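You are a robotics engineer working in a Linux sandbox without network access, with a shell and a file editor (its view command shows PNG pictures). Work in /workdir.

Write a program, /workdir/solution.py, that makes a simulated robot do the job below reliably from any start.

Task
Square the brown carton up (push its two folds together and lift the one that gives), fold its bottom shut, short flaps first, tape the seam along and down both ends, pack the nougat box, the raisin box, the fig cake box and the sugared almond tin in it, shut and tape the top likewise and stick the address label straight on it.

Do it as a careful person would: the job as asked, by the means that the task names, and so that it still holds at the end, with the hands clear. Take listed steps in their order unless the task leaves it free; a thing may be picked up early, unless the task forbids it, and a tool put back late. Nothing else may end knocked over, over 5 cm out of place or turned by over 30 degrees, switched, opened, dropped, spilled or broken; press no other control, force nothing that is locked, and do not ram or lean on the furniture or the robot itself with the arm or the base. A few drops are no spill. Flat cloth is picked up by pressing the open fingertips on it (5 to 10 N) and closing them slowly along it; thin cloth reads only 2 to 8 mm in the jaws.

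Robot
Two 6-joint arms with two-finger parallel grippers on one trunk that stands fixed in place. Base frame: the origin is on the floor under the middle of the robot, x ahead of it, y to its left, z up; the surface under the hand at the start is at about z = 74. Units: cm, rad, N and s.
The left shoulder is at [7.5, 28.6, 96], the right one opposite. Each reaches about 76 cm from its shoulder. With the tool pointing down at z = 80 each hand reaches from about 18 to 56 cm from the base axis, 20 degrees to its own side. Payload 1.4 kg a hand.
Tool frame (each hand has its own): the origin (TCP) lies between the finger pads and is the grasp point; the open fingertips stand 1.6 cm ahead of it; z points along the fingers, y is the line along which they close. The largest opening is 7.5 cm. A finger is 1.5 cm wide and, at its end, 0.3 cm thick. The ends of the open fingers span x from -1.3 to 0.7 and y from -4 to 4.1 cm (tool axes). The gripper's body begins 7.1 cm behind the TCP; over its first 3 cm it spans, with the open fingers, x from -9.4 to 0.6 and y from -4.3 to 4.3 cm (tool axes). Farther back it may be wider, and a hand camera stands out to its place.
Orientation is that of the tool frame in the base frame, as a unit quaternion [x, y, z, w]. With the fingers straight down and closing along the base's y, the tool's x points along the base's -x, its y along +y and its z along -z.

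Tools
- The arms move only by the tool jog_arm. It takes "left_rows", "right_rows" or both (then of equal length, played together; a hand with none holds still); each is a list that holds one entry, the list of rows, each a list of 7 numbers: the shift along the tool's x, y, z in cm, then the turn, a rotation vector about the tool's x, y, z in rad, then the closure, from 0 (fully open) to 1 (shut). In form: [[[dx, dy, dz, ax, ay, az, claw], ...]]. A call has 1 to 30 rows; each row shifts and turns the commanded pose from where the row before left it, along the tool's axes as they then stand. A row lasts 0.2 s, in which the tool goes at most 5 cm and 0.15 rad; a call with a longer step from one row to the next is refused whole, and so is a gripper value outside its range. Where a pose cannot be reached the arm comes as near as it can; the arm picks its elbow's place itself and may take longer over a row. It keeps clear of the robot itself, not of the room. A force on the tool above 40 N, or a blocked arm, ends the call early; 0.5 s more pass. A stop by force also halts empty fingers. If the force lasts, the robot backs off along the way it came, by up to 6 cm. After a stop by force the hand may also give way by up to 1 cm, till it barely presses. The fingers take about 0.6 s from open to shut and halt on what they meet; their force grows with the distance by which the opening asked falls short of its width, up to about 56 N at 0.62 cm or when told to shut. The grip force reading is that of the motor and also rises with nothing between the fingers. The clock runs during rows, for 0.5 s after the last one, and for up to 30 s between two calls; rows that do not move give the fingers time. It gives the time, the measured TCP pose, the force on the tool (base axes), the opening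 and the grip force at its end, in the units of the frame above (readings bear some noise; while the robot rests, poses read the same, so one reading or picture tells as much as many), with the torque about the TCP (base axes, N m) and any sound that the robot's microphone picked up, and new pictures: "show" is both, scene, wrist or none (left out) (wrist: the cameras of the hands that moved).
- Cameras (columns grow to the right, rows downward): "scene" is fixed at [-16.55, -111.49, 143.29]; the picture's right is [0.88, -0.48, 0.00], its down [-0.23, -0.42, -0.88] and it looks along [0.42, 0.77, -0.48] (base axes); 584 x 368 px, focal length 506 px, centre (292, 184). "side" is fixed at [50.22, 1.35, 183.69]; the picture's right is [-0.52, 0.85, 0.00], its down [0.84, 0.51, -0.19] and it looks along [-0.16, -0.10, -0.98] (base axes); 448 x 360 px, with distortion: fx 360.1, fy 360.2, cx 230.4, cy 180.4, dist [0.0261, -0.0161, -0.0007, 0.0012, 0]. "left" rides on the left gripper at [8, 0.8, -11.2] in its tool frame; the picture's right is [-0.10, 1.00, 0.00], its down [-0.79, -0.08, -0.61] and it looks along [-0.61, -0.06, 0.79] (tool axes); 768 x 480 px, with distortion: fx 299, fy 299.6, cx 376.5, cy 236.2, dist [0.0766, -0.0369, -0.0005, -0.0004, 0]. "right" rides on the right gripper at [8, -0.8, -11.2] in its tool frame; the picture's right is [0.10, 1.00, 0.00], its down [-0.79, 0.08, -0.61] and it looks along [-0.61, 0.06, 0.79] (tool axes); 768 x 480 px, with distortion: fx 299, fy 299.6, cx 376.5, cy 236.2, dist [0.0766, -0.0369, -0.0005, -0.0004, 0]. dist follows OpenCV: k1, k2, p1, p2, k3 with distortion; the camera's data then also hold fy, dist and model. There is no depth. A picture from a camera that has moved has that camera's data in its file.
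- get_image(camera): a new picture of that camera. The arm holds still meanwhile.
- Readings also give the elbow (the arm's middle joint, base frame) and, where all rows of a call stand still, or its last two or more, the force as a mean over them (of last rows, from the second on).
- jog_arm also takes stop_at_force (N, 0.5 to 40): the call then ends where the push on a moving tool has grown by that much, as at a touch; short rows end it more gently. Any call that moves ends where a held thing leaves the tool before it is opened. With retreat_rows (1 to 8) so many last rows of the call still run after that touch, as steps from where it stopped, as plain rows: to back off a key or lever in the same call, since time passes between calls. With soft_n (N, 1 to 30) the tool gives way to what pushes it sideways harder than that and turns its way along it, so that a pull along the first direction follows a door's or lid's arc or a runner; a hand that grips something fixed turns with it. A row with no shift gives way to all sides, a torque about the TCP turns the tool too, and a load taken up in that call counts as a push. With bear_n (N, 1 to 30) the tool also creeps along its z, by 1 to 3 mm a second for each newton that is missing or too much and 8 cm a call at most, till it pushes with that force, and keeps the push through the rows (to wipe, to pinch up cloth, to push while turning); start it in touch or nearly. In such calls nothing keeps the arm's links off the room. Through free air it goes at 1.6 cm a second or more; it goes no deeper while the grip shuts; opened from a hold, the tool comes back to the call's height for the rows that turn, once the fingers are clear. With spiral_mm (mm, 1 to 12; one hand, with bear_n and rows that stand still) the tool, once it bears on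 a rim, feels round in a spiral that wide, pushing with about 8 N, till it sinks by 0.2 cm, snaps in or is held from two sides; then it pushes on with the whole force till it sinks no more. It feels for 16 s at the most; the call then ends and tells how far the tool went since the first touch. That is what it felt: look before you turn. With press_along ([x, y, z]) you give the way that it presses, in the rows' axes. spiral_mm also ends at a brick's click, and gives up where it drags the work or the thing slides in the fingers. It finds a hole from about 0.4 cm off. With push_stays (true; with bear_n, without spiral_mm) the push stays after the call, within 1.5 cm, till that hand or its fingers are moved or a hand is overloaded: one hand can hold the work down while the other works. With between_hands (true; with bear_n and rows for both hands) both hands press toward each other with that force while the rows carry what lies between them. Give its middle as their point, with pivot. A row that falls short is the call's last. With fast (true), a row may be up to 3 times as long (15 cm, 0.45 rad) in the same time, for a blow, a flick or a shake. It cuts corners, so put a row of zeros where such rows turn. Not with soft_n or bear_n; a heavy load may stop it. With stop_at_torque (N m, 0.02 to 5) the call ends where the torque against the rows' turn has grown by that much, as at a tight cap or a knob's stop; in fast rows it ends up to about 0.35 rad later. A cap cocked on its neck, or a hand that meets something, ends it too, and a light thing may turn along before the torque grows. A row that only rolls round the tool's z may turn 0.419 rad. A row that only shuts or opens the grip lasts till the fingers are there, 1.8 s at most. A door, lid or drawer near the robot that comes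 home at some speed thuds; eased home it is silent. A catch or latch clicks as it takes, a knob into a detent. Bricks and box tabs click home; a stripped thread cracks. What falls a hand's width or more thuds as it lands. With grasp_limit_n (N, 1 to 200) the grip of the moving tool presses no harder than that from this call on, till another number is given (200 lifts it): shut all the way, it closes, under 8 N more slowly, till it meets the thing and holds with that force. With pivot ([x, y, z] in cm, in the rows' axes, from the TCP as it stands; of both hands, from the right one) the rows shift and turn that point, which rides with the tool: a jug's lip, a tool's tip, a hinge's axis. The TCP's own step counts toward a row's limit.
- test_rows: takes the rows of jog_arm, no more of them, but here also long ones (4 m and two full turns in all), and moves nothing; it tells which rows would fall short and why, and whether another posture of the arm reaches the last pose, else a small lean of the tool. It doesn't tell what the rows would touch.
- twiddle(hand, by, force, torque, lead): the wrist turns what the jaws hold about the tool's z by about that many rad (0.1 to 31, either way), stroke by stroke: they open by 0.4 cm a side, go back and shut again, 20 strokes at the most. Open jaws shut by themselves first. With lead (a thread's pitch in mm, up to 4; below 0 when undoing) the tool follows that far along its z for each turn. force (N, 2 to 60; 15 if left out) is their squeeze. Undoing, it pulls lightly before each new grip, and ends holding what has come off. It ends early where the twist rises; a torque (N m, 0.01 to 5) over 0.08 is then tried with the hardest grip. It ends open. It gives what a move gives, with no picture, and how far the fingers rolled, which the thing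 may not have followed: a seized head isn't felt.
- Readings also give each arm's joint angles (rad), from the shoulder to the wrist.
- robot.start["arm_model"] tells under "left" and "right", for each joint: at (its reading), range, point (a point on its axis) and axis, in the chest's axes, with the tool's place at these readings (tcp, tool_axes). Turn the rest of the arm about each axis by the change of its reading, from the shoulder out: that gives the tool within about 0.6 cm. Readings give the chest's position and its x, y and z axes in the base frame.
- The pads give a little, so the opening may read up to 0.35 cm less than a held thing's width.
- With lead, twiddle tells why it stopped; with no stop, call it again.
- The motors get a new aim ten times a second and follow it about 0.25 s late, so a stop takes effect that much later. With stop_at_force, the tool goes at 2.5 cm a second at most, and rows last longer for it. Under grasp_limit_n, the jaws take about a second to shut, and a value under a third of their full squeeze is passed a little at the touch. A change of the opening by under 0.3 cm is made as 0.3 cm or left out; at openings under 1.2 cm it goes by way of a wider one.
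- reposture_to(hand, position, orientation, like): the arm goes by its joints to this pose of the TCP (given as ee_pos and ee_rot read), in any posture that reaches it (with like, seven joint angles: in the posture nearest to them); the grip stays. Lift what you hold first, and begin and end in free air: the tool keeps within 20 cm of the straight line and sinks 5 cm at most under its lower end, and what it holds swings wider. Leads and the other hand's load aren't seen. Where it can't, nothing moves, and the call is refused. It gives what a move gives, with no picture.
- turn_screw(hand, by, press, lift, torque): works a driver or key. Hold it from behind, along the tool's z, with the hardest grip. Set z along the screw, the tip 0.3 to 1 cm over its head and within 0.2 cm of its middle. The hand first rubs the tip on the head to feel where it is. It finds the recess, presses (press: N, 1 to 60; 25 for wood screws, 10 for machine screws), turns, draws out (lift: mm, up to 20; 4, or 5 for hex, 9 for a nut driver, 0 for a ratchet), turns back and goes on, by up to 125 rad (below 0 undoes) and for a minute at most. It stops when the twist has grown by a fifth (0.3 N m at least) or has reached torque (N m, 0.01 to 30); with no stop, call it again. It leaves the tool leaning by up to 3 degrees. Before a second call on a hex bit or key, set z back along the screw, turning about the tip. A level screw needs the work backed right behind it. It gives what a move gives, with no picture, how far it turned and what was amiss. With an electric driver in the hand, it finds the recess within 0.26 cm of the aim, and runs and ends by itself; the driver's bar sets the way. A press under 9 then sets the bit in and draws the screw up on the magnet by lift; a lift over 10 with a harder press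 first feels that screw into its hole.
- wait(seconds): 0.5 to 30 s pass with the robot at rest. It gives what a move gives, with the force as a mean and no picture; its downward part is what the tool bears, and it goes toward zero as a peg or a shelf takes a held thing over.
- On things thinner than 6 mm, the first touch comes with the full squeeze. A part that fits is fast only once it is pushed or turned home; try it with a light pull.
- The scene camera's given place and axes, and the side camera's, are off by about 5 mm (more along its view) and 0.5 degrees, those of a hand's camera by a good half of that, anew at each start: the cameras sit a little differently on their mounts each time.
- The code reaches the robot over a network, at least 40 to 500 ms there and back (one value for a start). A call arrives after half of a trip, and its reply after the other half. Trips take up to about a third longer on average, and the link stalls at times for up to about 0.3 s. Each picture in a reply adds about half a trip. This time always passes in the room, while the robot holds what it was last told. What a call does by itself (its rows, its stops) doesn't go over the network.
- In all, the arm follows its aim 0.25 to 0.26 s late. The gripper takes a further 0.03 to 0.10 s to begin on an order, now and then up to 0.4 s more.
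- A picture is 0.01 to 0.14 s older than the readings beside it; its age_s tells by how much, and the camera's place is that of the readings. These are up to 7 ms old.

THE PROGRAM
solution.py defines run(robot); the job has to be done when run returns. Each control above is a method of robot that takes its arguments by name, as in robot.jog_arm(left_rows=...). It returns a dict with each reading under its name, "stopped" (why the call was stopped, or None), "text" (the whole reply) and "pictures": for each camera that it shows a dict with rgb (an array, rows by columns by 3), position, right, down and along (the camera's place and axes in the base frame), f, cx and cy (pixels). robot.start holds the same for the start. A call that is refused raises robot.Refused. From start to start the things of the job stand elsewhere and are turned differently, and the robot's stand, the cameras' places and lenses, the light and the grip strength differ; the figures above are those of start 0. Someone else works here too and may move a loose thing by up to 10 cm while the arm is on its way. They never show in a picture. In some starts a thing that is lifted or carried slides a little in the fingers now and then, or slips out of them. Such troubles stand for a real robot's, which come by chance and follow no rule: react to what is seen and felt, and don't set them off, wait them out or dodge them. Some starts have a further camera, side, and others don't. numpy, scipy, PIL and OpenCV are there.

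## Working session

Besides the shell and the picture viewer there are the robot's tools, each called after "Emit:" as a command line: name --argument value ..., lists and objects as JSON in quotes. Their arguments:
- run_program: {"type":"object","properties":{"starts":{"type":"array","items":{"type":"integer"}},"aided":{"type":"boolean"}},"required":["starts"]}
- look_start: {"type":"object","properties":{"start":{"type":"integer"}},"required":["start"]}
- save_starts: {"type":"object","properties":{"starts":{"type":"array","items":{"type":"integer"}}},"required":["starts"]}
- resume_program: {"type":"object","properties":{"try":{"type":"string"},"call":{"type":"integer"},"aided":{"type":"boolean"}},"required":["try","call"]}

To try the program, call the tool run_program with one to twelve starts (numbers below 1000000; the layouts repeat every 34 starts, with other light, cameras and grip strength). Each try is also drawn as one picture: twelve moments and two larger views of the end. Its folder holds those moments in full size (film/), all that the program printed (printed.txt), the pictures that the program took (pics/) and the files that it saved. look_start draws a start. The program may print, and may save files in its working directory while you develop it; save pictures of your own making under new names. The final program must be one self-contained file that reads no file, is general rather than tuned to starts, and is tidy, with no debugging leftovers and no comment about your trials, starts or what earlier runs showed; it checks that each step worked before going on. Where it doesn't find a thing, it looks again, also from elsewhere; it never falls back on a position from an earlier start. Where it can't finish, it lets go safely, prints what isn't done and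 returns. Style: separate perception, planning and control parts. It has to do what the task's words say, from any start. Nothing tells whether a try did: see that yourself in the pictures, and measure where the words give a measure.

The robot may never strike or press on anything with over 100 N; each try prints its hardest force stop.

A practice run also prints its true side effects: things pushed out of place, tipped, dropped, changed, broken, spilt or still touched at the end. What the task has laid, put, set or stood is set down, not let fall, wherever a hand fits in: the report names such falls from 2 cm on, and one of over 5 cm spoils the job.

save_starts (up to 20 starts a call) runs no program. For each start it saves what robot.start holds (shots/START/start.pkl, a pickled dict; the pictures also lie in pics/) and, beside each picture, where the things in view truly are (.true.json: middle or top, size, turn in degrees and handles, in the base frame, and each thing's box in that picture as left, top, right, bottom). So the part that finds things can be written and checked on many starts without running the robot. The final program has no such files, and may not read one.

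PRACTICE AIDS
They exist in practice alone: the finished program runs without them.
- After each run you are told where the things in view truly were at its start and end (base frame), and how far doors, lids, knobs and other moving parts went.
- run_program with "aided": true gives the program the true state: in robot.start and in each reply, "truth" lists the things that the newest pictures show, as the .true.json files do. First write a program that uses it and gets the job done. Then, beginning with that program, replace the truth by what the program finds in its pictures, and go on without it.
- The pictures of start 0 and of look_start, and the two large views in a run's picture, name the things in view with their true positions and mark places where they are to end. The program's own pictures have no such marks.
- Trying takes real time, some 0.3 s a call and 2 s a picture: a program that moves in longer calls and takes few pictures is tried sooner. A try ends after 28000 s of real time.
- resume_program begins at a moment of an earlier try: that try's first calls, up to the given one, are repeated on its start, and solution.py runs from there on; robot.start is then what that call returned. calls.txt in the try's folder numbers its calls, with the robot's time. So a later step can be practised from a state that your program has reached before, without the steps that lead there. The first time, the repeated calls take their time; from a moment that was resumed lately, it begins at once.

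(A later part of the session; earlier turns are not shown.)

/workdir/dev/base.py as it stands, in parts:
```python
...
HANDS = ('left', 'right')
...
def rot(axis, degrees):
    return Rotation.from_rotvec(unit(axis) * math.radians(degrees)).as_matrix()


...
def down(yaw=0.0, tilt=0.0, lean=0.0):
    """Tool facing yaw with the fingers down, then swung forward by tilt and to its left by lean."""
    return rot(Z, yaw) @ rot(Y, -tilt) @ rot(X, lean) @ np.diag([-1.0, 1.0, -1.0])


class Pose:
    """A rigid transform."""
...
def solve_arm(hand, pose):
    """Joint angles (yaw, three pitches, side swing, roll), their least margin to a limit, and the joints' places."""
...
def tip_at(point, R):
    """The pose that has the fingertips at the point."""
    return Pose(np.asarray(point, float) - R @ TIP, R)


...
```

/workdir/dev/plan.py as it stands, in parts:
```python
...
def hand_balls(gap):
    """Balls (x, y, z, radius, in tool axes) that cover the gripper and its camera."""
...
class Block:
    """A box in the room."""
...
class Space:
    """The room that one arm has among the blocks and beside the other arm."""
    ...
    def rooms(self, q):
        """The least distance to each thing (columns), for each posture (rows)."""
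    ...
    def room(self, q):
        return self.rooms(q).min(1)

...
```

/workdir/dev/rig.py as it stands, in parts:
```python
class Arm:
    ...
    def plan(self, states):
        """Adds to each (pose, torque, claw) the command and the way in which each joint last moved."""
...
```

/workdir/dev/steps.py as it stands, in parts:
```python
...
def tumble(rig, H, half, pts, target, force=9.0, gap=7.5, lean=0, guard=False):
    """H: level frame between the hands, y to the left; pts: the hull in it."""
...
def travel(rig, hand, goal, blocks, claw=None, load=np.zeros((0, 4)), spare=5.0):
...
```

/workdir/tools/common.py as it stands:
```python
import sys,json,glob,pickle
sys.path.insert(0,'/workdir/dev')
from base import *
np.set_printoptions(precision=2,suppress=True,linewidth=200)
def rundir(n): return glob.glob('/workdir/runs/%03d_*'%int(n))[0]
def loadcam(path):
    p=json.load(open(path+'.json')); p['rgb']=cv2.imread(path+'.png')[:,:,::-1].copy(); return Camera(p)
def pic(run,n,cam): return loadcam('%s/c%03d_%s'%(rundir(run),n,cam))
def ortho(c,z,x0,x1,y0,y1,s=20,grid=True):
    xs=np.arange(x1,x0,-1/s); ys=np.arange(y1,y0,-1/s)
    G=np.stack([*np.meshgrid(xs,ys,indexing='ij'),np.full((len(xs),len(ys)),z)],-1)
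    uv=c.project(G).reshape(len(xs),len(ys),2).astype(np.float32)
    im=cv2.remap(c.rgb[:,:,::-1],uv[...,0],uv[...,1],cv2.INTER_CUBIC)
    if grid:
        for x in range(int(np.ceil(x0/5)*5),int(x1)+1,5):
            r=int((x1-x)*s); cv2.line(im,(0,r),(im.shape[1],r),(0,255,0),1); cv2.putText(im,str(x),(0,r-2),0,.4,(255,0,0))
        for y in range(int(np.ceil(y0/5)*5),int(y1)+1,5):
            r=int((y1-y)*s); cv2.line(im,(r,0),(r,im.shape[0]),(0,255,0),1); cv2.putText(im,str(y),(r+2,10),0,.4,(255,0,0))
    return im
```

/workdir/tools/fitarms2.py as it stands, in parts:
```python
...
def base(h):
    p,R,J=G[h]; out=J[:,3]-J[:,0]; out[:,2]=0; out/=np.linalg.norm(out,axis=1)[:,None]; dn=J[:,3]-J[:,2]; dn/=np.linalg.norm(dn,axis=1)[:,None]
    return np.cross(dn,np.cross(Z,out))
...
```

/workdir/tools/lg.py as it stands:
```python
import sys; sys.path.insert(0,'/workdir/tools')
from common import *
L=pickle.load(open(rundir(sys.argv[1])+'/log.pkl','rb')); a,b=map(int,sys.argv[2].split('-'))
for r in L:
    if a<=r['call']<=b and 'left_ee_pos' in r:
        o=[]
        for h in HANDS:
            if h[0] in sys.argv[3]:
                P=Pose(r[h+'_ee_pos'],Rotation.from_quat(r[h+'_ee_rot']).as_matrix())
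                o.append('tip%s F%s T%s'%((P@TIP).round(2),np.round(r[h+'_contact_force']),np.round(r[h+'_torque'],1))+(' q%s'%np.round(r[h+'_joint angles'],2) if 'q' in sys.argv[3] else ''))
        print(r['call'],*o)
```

```bash
cd /workdir; python3 tools/lg.py 50 58-67 lrq; cat > /tmp/t.py <<'E'
import pickle,numpy as np
np.set_printoptions(precision=3,suppress=True,linewidth=200)
L=pickle.load(open('/workdir/runs/050_start42/log.pkl','rb'))
for r in L:
    if r['call'] in (64,65):
        print(r['call'],r['time'],np.array(r['args']['left_rows'][0]),np.array(r['args']['right_rows'][0]),sep='\n'); print(r['text'][:900] if r['call']==65 else '')
E
python3 /tmp/t.py
```

```text
58 tip[46.08  7.83 82.15] F[0. 0. 1.] T[ 0.  0. -0.] q[ 0.26  0.69  0.    2.48 -1.21  0.72 -1.34] tip[ 47.11 -15.19  82.6 ] F[ 2. -2. -1.] T[0. 0. 0.] q[ 0.01  0.79  0.    1.56  0.64  0.66 -0.02]
59 tip[45.98  7.42 82.33] F[-2.  8.  1.] T[ 0.  -0.   0.1] q[ 0.27  0.69  0.    2.48 -1.22  0.72 -1.34] tip[ 46.9  -14.59  82.79] F[ 1. -7. -0.] T[-0.1 -0.  -0. ] q[ 0.02  0.78  0.    1.56  0.63  0.65 -0.  ]
60 tip[45.85  7.45 84.29] F[ 1.  8. -3.] T[-0.1 -0.   0. ] q[ 0.27  0.6   0.    2.5  -1.14  0.72 -1.34] tip[ 46.82 -14.55  84.59] F[ 0. -8. -2.] T[-0.1 -0.  -0. ] q[ 0.02  0.75  0.    1.54  0.69  0.65 -0.  ]
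61 tip[45.77  7.45 86.23] F[ 0.  8. -1.] T[-0. -0.  0.] q[ 0.27  0.51  0.    2.5  -1.05  0.72 -1.34] tip[ 46.66 -14.54  86.56] F[ 1. -8. -1.] T[-0.  0. -0.] q[0.02 0.71 0.   1.53 0.74 0.65 0.  ]
62 tip[45.73  7.5  88.18] F[ 0.  8. -2.] T[-0.  -0.1  0. ] q[ 0.27  0.42  0.    2.5  -0.96  0.72 -1.34] tip[ 46.6  -14.53  88.37] F[-2. -8. -1.] T[-0.  0. -0.] q[0.02 0.68 0.   1.5  0.8  0.65 0.  ]
63 tip[45.68  7.48 90.26] F[-1.  8. -1.] T[-0.  -0.1  0. ] q[ 0.27  0.32  0.    2.49 -0.85  0.72 -1.34] tip[ 46.7  -14.51  90.32] F[-0. -7. -1.] T[-0.1 -0.   0. ] q[0.02 0.66 0.   1.46 0.87 0.65 0.  ]
64 tip[45.7   7.47 90.28] F[-0.  7. -3.] T[-0. -0.  0.] q[ 0.27  0.32  0.    2.49 -0.85  0.72 -1.34] tip[ 46.71 -14.54  90.37] F[ 1. -9. -0.] T[-0.  0.  0.] q[0.02 0.66 0.   1.46 0.87 0.65 0.  ]
65 tip[44.5  5.9 90.7] F[-1.  2. -2.] T[ 0.1 -0.   0. ] q[ 0.29  0.3   0.    2.46 -0.75  0.65 -1.32] tip[ 46.22 -13.1   90.99] F[ 1. -2. -1.] T[-0.1 -0.   0. ] q[0.05 0.66 0.   1.46 0.87 0.62 0.  ]
66 tip[44.54  5.45 91.4 ] F[ 1.  2. -2.] T[ 0. -0.  0.] q[ 0.29  0.29  0.    2.41 -0.66  0.61 -1.3 ] tip[ 46.2  -12.99  91.09] F[ 0. -1. -1.] T[-0.1  0.   0. ] q[0.05 0.66 0.   1.46 0.87 0.61 0.  ]
67 tip[44.44  5.3  91.48] F[-1.  1. -1.] T[ 0.  -0.1 -0. ] q[ 0.29  0.28  0.    2.37 -0.57  0.6  -1.27] tip[ 46.2  -12.97  91.12] F[ 0. -2. -0.] T[-0. -0. -0.] q[0.05 0.66 0.   1.46 0.87 0.61 0.  ]
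64
128.7
[[0. 0. 0. 0. 0. 0. 0.]
 [0. 0. 0. 0. 0. 0. 0.]
 [0. 0. 0. 0. 0. 0. 0.]
 [0. 0. 0. 0. 0. 0. 0.]]
[[ 0.  0.  0.  0. -0.  0.  1.]
 [ 0.  0.  0.  0.  0.  0.  1.]
 [ 0.  0.  0.  0.  0.  0.  1.]
 [ 0.  0.  0.  0.  0.  0.  1.]]

65
130.4
[[-0.116  0.051 -0.018  0.015 -0.009 -0.032  0.   ]
 [-0.007  0.079 -0.05   0.013 -0.003 -0.032  0.   ]
 [ 0.     0.     0.     0.     0.     0.     0.   ]]
[[ 0.  0.  0.  0.  0.  0.  1.]
 [ 0.  0. -0.  0.  0. -0.  1.]
 [ 0.  0.  0.  0.  0.  0.  1.]]
time: 130.4
left_ee_pos: [44.21, 7.47, 90.97]
left_ee_rot: [0.709, 0.351, -0.09, 0.604]
left_contact_force: [-0.6, 2.3, -1.8]
left_torque: [0.09, -0.04, 0.01]
left_finger_gap: 7.49
left_gripper_force: 0.0
left_joint angles: [0.29, 0.304, 0.0, 2.456, -0.754, 0.648, -1.318]
left_elbow: [15.51, 27.2, 121.22]
right_ee_pos: [45.89, -14.42, 91.86]
right_ee_rot: [-0.059, 0.884, 0.46, 0.06]
right_contact_force: [0.7, -1.7, -1.2]
right_torque: [-0.07, -0.05, 0.01]
right_finger_gap: 0.0
right_gripper_force: 43.0
right_joint angles: [0.049, 0.658, 0.0, 1.456, 0.866, 0.616, 0.0]
right_elbow: [24.11, -29.09, 116.9]
left joints allow a turn about the tool's z of: [0.698, -3.491]
right joints allow a turn about the tool's z of: [2.094, -2.094]
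chest position: [0.01, -0.01, 96.02]
chest axes: [[1.0, 0.0, 0.0], [0.0, 1.0, 0.0], [0.0, 0.0, 1.0]]
```

```bash
cd /workdir
cat > /tmp/t.py <<'E'
exec(open('/workdir/dev/base.py').read()); exec(open('/workdir/dev/plan.py').read())
np.set_printoptions(precision=2,suppress=True,linewidth=200)
H=Pose((46,-4,81.7))
plates=[Block(H@Pose((0,0,s*7.5)),(24.6,22,.35)) for s in (1,-1)]
for hand in HANDS:
  for side in (1,-1):
    for flip in (0,180):
      for t0 in (45,55,65,75):
        best=None
        for z in (-3,-1.5,0,1.5,3,4.5):
            G=tip_at((-11.9+2.8,side*11.17,z),rot(Y,-t0)@down(flip))
            P=H@G; q,m,_=solve_arm(hand,P)
            r=Space(hand,hand_balls(3),plates).room(q)[0]
            if m>.08 and r>.5 and (best is None or r>best[0]): best=(r,z,m,G)
        if not best: continue
        r,z,m,G=best; o=''
        for yaw in range(-180,180,15):
            E=Pose((43,-8,86.3+1),rot(Z,yaw)@rot(Y,90))@G
            me=solve_arm(hand,E)[1]
            if me>.08: o+=' %d'%yaw
        print(hand,side,flip,t0,'z',z,'room %.1f m %.2f'%(r,m),o)
E
python3 /tmp/t.py
```

```text
left 1 0 75 z 1.5 room 0.5 m 0.39  60
left -1 0 75 z 1.5 room 0.5 m 0.36  -150
right 1 0 75 z 1.5 room 0.5 m 0.41  120 135
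```

```bash
cd /workdir; cat > /tmp/t.py <<'E'
exec(open('/workdir/dev/base.py').read()); exec(open('/workdir/dev/plan.py').read())
np.set_printoptions(precision=2,suppress=True,linewidth=200)
H=Pose((46,-4,81.7))
plates=[Block(H@Pose((0,0,s*7.5)),(24.6,22,.35)) for s in (1,-1)]
for hand in HANDS:
  for side in (1,-1):
    for flip in (0,180):
      for t0 in (35,45,55,65,75):
        best=None
        for z in (-4.5,-3,-1.5,0,1.5,3,4.5):
            G=tip_at((-11.9+2.2,side*11.17,z),rot(Y,-t0)@down(flip))
            P=H@G; q,m,_=solve_arm(hand,P)
            r=Space(hand,hand_balls(3),plates).rooms(q)[0]; r=min(r[0],r[1]+2,*r[3:])
            if (best is None or min(r,10*m)>min(best[0],10*best[2])): best=(r,z,m,G,q)
        r,z,m,G,q=best; o=''
        if m<0 or r<-1: continue
        for yaw in range(-180,180,30):
            me=max(solve_arm(hand,Pose((x,y,86.3+1),rot(Z,yaw)@rot(Y,90))@G)[1] for x,y in ((42,-8),(42,-16),(42,0)))
            if me>.08: o+=' %d'%yaw
        print(hand,side,flip,t0,'z',z,'room %.1f m %.2f q6 %.1f'%(r,m,q[5]),o)
E
python3 /tmp/t.py
```

```text
left 1 0 35 z 3 room -0.4 m 0.91 q6 0.7  60
left 1 0 45 z 3 room -0.3 m 0.76 q6 0.7  60
left 1 0 55 z 1.5 room -0.3 m 0.59 q6 0.6  60
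left 1 0 65 z 1.5 room 0.0 m 0.47 q6 0.6  60
left 1 0 75 z 0 room 0.8 m 0.38 q6 0.4  60
left -1 0 35 z 3 room -0.4 m 0.30 q6 1.0  -150 90
left -1 0 45 z 3 room -0.3 m 0.52 q6 1.0  -150 90
left -1 0 55 z 1.5 room -0.3 m 0.66 q6 1.0  -150 90
left -1 0 65 z 1.5 room 0.0 m 0.50 q6 0.9  -150
left -1 0 75 z 0 room 0.8 m 0.35 q6 0.7  -150
left -1 180 35 z -4.5 room 1.3 m 0.06 q6 -2.0  -180 -150 120 150
left -1 180 45 z -4.5 room 0.8 m 0.05 q6 -2.0  -180 -150 120 150
left -1 180 55 z 1.5 room 0.4 m 0.01 q6 -2.0  -180 -150 120 150
right 1 0 35 z 3 room -0.4 m 0.90 q6 -0.9  -90 150
right 1 0 45 z 3 room -0.3 m 0.86 q6 -0.9  -90 120 150
right 1 0 55 z 1.5 room -0.3 m 0.70 q6 -0.9  -90 120 150
right 1 0 65 z 1.5 room 0.0 m 0.54 q6 -0.8  120 150
right 1 0 75 z 0 room 0.8 m 0.40 q6 -0.6  120 150
right -1 0 35 z 3 room -0.4 m 0.68 q6 -0.5  -90 150
right -1 0 45 z 3 room -0.3 m 0.51 q6 -0.5  -90 -60 150
right -1 0 55 z 1.5 room -0.3 m 0.33 q6 -0.4  -90 -60 150
right -1 0 65 z 1.5 room 0.0 m 0.20 q6 -0.4  -90 -60 150
right -1 0 75 z 1.5 room 0.6 m 0.10 q6 -0.3  -90 -60 150
```

```bash
cd /workdir && ls dev tools runs | head -120
```

```text
dev:
base.py
debug.py
exp.py
exp2.py
exp_square.py
plan.py
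rig.py
steps.py

runs:
003_start0
005_start0
006_start8
007_start8
008_start8
009_start5
010_start5
011_start5
012_start5
013_start5
014_start5
015_start8
016_start8
017_start8
018_start8
019_start8
020_start103
020_start14
020_start8
021_start8
022_start8
023_start8
024_start8
025_start8
026_start8
027_start8
028_start8
029_start8
030_start8
031_start8
032_start8
033_start8
034_start8
035_start8
036_start8
037_start8
038_start8
039_start8
040_start8
041_start8
042_start8
043_start8
044_start8
045_start8
046_start8
047_start42
048_start42
049_start42
050_start42

tools:
common.py
dry.py
fitarms.py
fitarms2.py
fitbody.py
lg.py
maps.py
mk.py
mont.py
ov0.py
tapesearch.py
up.py
v.py
```

```bash
cd /workdir && cat dev/base.py dev/plan.py
```

```text
import math
import re

import cv2
import numpy as np
from scipy import ndimage, optimize
from scipy.spatial.transform import Rotation

X, Y, Z = np.eye(3)
TABLE = 74.0
HANDS = ('left', 'right')


def vec(*a):
    return np.array(a, float)


def unit(v):
    v = np.asarray(v, float)
    return v / np.linalg.norm(v)


def rot(axis, degrees):
    return Rotation.from_rotvec(unit(axis) * math.radians(degrees)).as_matrix()


def rotvec(R):
    return Rotation.from_matrix(R).as_rotvec()


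def from_rotvec(v):
    return Rotation.from_rotvec(v).as_matrix()


def wrap(degrees, period=360.0):
    return (degrees + period / 2) % period - period / 2


def heading(v):
    return math.degrees(math.atan2(v[1], v[0]))


def aim(z, x_hint):
    """Orientation with the given z axis and its x axis as near to the hint as can be."""
    z = unit(z)
    x = unit(np.asarray(x_hint, float) - z * (np.asarray(x_hint, float) @ z))
    return np.column_stack([x, np.cross(z, x), z])


def down(yaw=0.0, tilt=0.0, lean=0.0):
    """Tool facing yaw with the fingers down, then swung forward by tilt and to its left by lean."""
    return rot(Z, yaw) @ rot(Y, -tilt) @ rot(X, lean) @ np.diag([-1.0, 1.0, -1.0])


class Pose:
    """A rigid transform."""

    def __init__(self, p=(0, 0, 0), R=None):
        self.p = np.array(p, float)
        self.R = np.eye(3) if R is None else np.array(R, float)

    def __matmul__(self, other):
        if isinstance(other, Pose):
            return Pose(self.R @ other.p + self.p, self.R @ other.R)
        return np.asarray(other, float) @ self.R.T + self.p

    def inv(self):
        return Pose(-self.R.T @ self.p, self.R.T)

    def shifted(self, d):
        return Pose(self.p + d, self.R)

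    def ahead(self, distance):
        return self.shifted(self.R[:, 2] * distance)

    def turned(self, axis, degrees, about=None):
        about = self.p if about is None else np.asarray(about, float)
        R = rot(axis, degrees)
        return Pose(R @ (self.p - about) + about, R @ self.R)

    def toward(self, other, t):
        return Pose(self.p + (other.p - self.p) * t, self.R @ from_rotvec(rotvec(self.R.T @ other.R) * t))

    def gap(self, other):
        """Distance (cm) and angle (rad) to another pose."""
        return np.linalg.norm(other.p - self.p), np.linalg.norm(rotvec(self.R.T @ other.R))


class Camera:
    """A picture with the pinhole model and pose of the camera that took it."""

    def __init__(self, picture):
        self.rgb = picture.get('rgb')
        u, _, vt = np.linalg.svd(np.column_stack([picture['right'], picture['down'], picture['along']]))
        self.pose = Pose(picture['position'], u @ vt)
        self.f = vec(picture['f'], picture.get('fy', picture['f']))
        self.c = vec(picture['cx'], picture['cy'])
        self.dist = np.array(picture.get('dist', np.zeros(5)), float)

    def rays(self, uv):
        K = np.array([[self.f[0], 0, self.c[0]], [0, self.f[1], self.c[1]], [0, 0, 1]])
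        n = cv2.undistortPoints(np.array(uv, float).reshape(-1, 1, 2), K, self.dist).reshape(-1, 2)
        return np.c_[n, np.ones(len(n))] @ self.pose.R.T

    def on_level(self, uv, z):
        r = self.rays(uv)
        return self.pose.p + r * ((z - self.pose.p[2]) / r[:, 2])[:, None]

    def project(self, points, pose=None):
        """Pixels of the points; those behind the camera or far off its axis get -1000."""
        pose = pose or self.pose
        c = (np.asarray(points, float).reshape(-1, 3) - pose.p) @ pose.R
        n = c[:, :2] / np.maximum(c[:, 2:], 1e-6)
        r2 = (n ** 2).sum(1)
        bad = (c[:, 2] < 1.0) | (r2 > 2.4)
        r2[bad], n[bad] = 0, 0
        k1, k2, p1, p2, k3 = self.dist
        x, y = n.T
        gain = 1 + r2 * (k1 + r2 * (k2 + r2 * k3))
        uv = np.c_[x * gain + 2 * p1 * x * y + p2 * (r2 + 2 * x * x),
                   y * gain + p1 * (r2 + 2 * y * y) + 2 * p2 * x * y] * self.f + self.c
        uv[bad] = -1000
        return uv


# ---- arm kinematics
ARM_BASE = {'left': vec(6, 30, 96), 'right': vec(6, -30, 96)}
UPPER_ARM, FOREARM, FOREARM_BEND = 26.4, math.hypot(24.5, 6.0), math.atan2(6.0, 24.5)
JOINT_LOW = vec(-2.58, -1.53, 0.04, -1.53, -1.53, -2.05)
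JOINT_HIGH = vec(2.58, 2.05, 3.05, 1.53, 1.53, 2.05)
TOOL_DOWN = np.diag([-1.0, 1.0, -1.0])


def solve_arm(hand, pose):
    """Joint angles (yaw, three pitches, side swing, roll), their least margin to a limit, and the joints' places."""
    base = ARM_BASE[hand]
    wrist = pose @ vec(-4.4, 0, -16.63)
    yaw = math.atan2(wrist[1] - base[1], wrist[0] - base[0])
    c, s = math.cos(yaw), math.sin(yaw)
    M = np.array([[c, s, 0], [-s, c, 0], [0, 0, 1]]) @ pose.R @ TOOL_DOWN
    pitch, swing, roll = math.atan2(M[0, 2], M[2, 2]), -math.asin(np.clip(M[1, 2], -1, 1)), math.atan2(M[1, 0], M[1, 1])
    out = vec(c, s, 0)
    shoulder = base + 2 * out
    joint4 = wrist + 7.4 * (out * math.sin(pitch) + Z * math.cos(pitch))
    r, h = (joint4 - shoulder) @ out, joint4[2] - shoulder[2]
    span = math.hypot(r, h)
    cos_bend = (span ** 2 - UPPER_ARM ** 2 - FOREARM ** 2) / (2 * UPPER_ARM * FOREARM)
    bend = math.acos(np.clip(cos_bend, -1, 1))
    lean = math.atan2(r, h) - math.atan2(FOREARM * math.sin(bend), UPPER_ARM + FOREARM * math.cos(bend))
    elbow_angle = bend + FOREARM_BEND
    q = vec(yaw, lean, elbow_angle, (pitch - lean - elbow_angle + 2 * math.pi) % (2 * math.pi) - math.pi, swing, roll)
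    margin = min((q - JOINT_LOW).min(), (JOINT_HIGH - q).min(), (UPPER_ARM + FOREARM - 0.3 - span) / 10)
    elbow = shoulder + UPPER_ARM * (out * math.sin(lean) + Z * math.cos(lean))
    return q, margin, np.array([shoulder, elbow, joint4, wrist])


def joint_axes(hand, q):
    """Axes of the six joints, a point on each, and the tool's pose."""
    R = rot(Z, math.degrees(q[0]))
    side, out = R[:, 1], R[:, 0]
    shoulder = ARM_BASE[hand] + 2 * out
    elbow = shoulder + UPPER_ARM * (out * math.sin(q[1]) + Z * math.cos(q[1]))
    a = q[1] + q[2] - FOREARM_BEND
    joint4 = elbow + FOREARM * (out * math.sin(a) + Z * math.cos(a))
    R = R @ from_rotvec(Y * (q[1] + q[2] + q[3] - math.pi))
    wrist, swing_axis = joint4 - 7.4 * R[:, 2], R[:, 0]
    R = R @ from_rotvec(X * q[4]) @ from_rotvec(Z * q[5])
    tool = Pose(wrist, R @ TOOL_DOWN) @ Pose((4.4, 0, 16.63))
    return (np.array([Z, side, side, side, swing_axis, R[:, 2]]),
            np.array([ARM_BASE[hand], shoulder, elbow, joint4, wrist, wrist]), tool)


def arm_spheres(hand, pose):
    """Centres and radii of spheres that cover the arm from its elbow on."""
    shoulder, elbow, joint4, wrist = solve_arm(hand, pose)[2]
    motor = np.cross(unit(wrist - joint4), unit(np.cross(Z, wrist - shoulder)))
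    centres = [*(pose @ np.array([[-0.4, 0, -1], [-3.6, 0, -5.6], [-3.5, 0, -10.5]])), wrist, wrist + 4.8 * motor, joint4,
               0.7 * joint4 + 0.3 * elbow, 0.35 * joint4 + 0.65 * elbow]
    return np.array(centres), vec(1.0, 2.6, 4.6, 4.7, 4.7, 6.0, 3.5, 3.7)


def arms_apart(left, right):
    """The room (cm) between the two arms."""
    (a, r), (b, _) = arm_spheres('left', left), arm_spheres('right', right)
    return (np.linalg.norm(a[:, None] - b, axis=-1) - r[:, None] - r).min()


JOINT_STIFFNESS = vec(80, 80, 80, 10, 10, 10) * 100
TIP = vec(-0.25, 0, 1.6)


def tip_at(point, R):
    """The pose that has the fingertips at the point."""
    return Pose(np.asarray(point, float) - R @ TIP, R)


class Push:
    """A pose at which the tool is to exert a force (base axes) at a point of its own (tool axes)."""

    def __init__(self, pose, force=(0, 0, 0), point=TIP):
        self.pose, self.force, self.point = pose, np.array(force, float), np.array(point, float)

    def torques(self, hand):
        """The joint torques, lessened where the command would lie so far off that the arm counts as blocked."""
        axes, origins, _ = joint_axes(hand, solve_arm(hand, self.pose)[0])
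        levers = np.cross(axes, self.pose @ self.point - origins)
        torques = levers @ self.force
        return torques * min(1.0, 9.8 / max(np.linalg.norm(torques / JOINT_STIFFNESS @ levers), 1e-6))


# ---- room to move
def turns(axis, angles):
    """Rotation matrices about a base axis (0, 1 or 2) for many angles."""
    i, j = (axis + 1) % 3, (axis + 2) % 3
    R = np.zeros((len(angles), 3, 3))
    R[:, axis, axis], R[:, i, i], R[:, j, j] = 1, np.cos(angles), np.cos(angles)
    R[:, j, i], R[:, i, j] = np.sin(angles), -np.sin(angles)
    return R


def hand_balls(gap):
    """Balls (x, y, z, radius, in tool axes) that cover the gripper and its camera."""
    finger = [(-0.25, 0.15, 1.1, 0.6), (-0.4, 0.3, -0.3, 0.9), (-2, 0.3, -0.6, 0.7), (-0.6, 0.6, -2.6, 1.1), (-3.6, 0.6, -2.6, 1.0),
              (-0.7, 1.0, -5.2, 1.3), (-3.5, 1.0, -5.2, 1.3), (-6, 0.9, -4.7, 1.2), (-8.4, 1.0, -6, 1.2)]
    body = [(x, y, -8.3, 1.7) for x in (-0.9, -4.4, -7.9) for y in (-2.9, 0, 2.9)]
    rest = [(-4.4, 0, -12, 3.1), (0.5, 0, -12.3, 1.2), (4.2, 0, -12.3, 1.2), (8.4, 0, -12, 2.1)]
    return np.array([(x, side * (y + gap / 2), z, r) for x, y, z, r in finger for side in (1, -1)] + body + rest, float)


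def arm_balls(hand, q, own):
    """Centres (n, m, 3) and radii (m) of balls that cover the arm and what rides on its tool, for n postures."""
    q = np.atleast_2d(q)
    R = turns(2, q[:, 0])
    out = R[:, :, 0]
    way = lambda a: out * np.sin(a)[:, None] + Z * np.cos(a)[:, None]
    shoulder = ARM_BASE[hand] + 2 * out
    elbow = shoulder + UPPER_ARM * way(q[:, 1])
    joint4 = elbow + FOREARM * way(q[:, 1] + q[:, 2] - FOREARM_BEND)
    R = R @ turns(1, q[:, 1:4].sum(1) - math.pi)
    wrist = joint4 - 7.4 * R[:, :, 2]
    links = [wrist, wrist + 5.6 * R[:, :, 0], joint4, 0.7 * joint4 + 0.3 * elbow, 0.4 * joint4 + 0.6 * elbow, elbow]
    R = R @ turns(0, q[:, 4]) @ turns(2, q[:, 5]) @ TOOL_DOWN
    tool = wrist[:, None] + (own[:, :3] + vec(4.4, 0, 16.63)) @ R.transpose(0, 2, 1)
    return np.concatenate([tool, np.stack(links, 1)], 1), np.r_[own[:, 3], 4.2, 4.2, 5.2, 3.6, 3.8, 5.0]


class Block:
    """A box in the room."""

    def __init__(self, pose, size):
        self.pose, self.half = pose, np.array(size, float) / 2

    def distance(self, points):
        d = abs((points - self.pose.p) @ self.pose.R) - self.half
        return np.linalg.norm(np.maximum(d, 0), axis=-1) + np.minimum(d.max(-1), 0)


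TRUNK = Block(Pose((-3, 0, 60)), (36, 82, 54))


class Space:
    """The room that one arm has among the blocks and beside the other arm."""

    def __init__(self, hand, own, blocks, other=None):
        self.hand, self.own, self.blocks, self.other = hand, own, list(blocks), other

    def rooms(self, q):
        """The least distance to each thing (columns), for each posture (rows)."""
        c, r = arm_balls(self.hand, q, self.own)
        post = np.linalg.norm(c - ARM_BASE[self.hand], axis=-1) - 8
        post[:, -4:] = 99
        d = [c[..., 2] - TABLE, TRUNK.distance(c) - 2.5, post] + [block.distance(c) for block in self.blocks]
        if self.other is not None:
            centres, radii = self.other
            d.append((np.linalg.norm(c[:, :, None] - centres, axis=-1) - radii).min(-1) - 2.0)
        return (np.array(d) - r).min(2).T

    def room(self, q):
        return self.rooms(q).min(1)

    def route(self, start, goal, spare=2.0):
        """Postures from start to goal that keep the spare room, or as much as the two ends have; None if there are none."""
        ends = np.array([start, goal])
        spare = np.r_[np.minimum(spare, (3.0, 1.0, 1.0)), np.full(self.rooms(ends).shape[1] - 3, spare)]
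        slack = np.minimum(self.rooms(ends) - 0.3, spare)
        weight = vec(40, 40, 30, 22, 18, 12)
        length = lambda a, b: np.linalg.norm((a - b) * weight, axis=-1)

        def advance(a, b):
            """The farthest posture on the line from a to b that can be reached freely."""
            q = np.linspace(a, b, int(length(a, b) / 1.2) + 2)
            need = np.minimum(spare, (slack + 0.2 * length(q[:, None], ends)[..., None]).min(1))
            hit = np.flatnonzero((self.rooms(q) < need).any(1))
            return q[max(hit[0] - 2, 0)] if len(hit) else b

        free = lambda a, b: advance(a, b) is b
        if free(start, goal):
            return [start, goal]
        random = np.random.default_rng(1)
        trees = [[(start, None)], [(goal, None)]]
        nearest = lambda tree, q: tree[int(np.argmin(length(np.array([node[0] for node in tree]), q)))]
        for i in range(1200):
            a, b = trees if i % 2 else trees[::-1]
            q = a[random.integers(len(a))][0] + random.normal(size=6) / weight * random.choice([2, 5, 12])
            q = np.clip(q, JOINT_LOW + vec(1, 1, 5, 1, 1, 1) * 0.1, JOINT_HIGH - 0.1)
            near = nearest(a, q)
            q = advance(near[0], q)
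            if length(q, near[0]) < 1:
                continue
            a.append((q, near))
            near = nearest(b, q)
            met = advance(near[0], q)
            if met is q:
                path = self.to_root(a[-1])[::-1] + self.to_root(near)
                return self.shorten(path if i % 2 else path[::-1], free, random)
            if length(met, near[0]) > 2:
                b.append((met, near))
        return None

    @staticmethod
    def to_root(node):
        return [node[0]] + (Space.to_root(node[1]) if node[1] else [])

    @staticmethod
    def shorten(path, free, random):
        for _ in range(60):
            i, j = np.sort(random.uniform(0, len(path) - 1, 2))
            a, b = (path[int(t)] + (path[int(t) + 1] - path[int(t)]) * (t % 1) for t in (i, j))
            if int(j) > int(i) and free(a, b):
                path = path[:int(i) + 1] + [a, b] + path[int(j) + 1:]
        return path


def rows_along(space, path):
    """Tool poses, a row apart, along a path of postures; slower where there is little room and at the ends."""
    hand = space.hand
    q = np.concatenate([np.linspace(a, b, 24, endpoint=False) for a, b in zip(path, path[1:])] + [path[-1:]])
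    poses = [joint_axes(hand, v)[2] for v in q]
    gaps = np.array([a.gap(b) for a, b in zip(poses, poses[1:])])
    pace = np.clip(np.delete(space.rooms(q[1:]), (1, 2), 1).min(1) / 6, 0.35, 1)
    cost = np.r_[0, np.cumsum(np.max([gaps[:, 0] / 4, gaps[:, 1] / 0.135, abs(np.diff(q, axis=0)).max(1) / 0.16], 0) / pace + 1e-9)]
    n = math.ceil(cost[-1]) + 1
    steps = np.r_[0.5, np.ones(max(n - 2, 0)), 0.5]
    at = np.cumsum(steps) / steps.sum() * cost[-1]
    return [joint_axes(hand, vec(*(np.interp(t, cost, q[:, k]) for k in range(6))))[2] for t in at]
```

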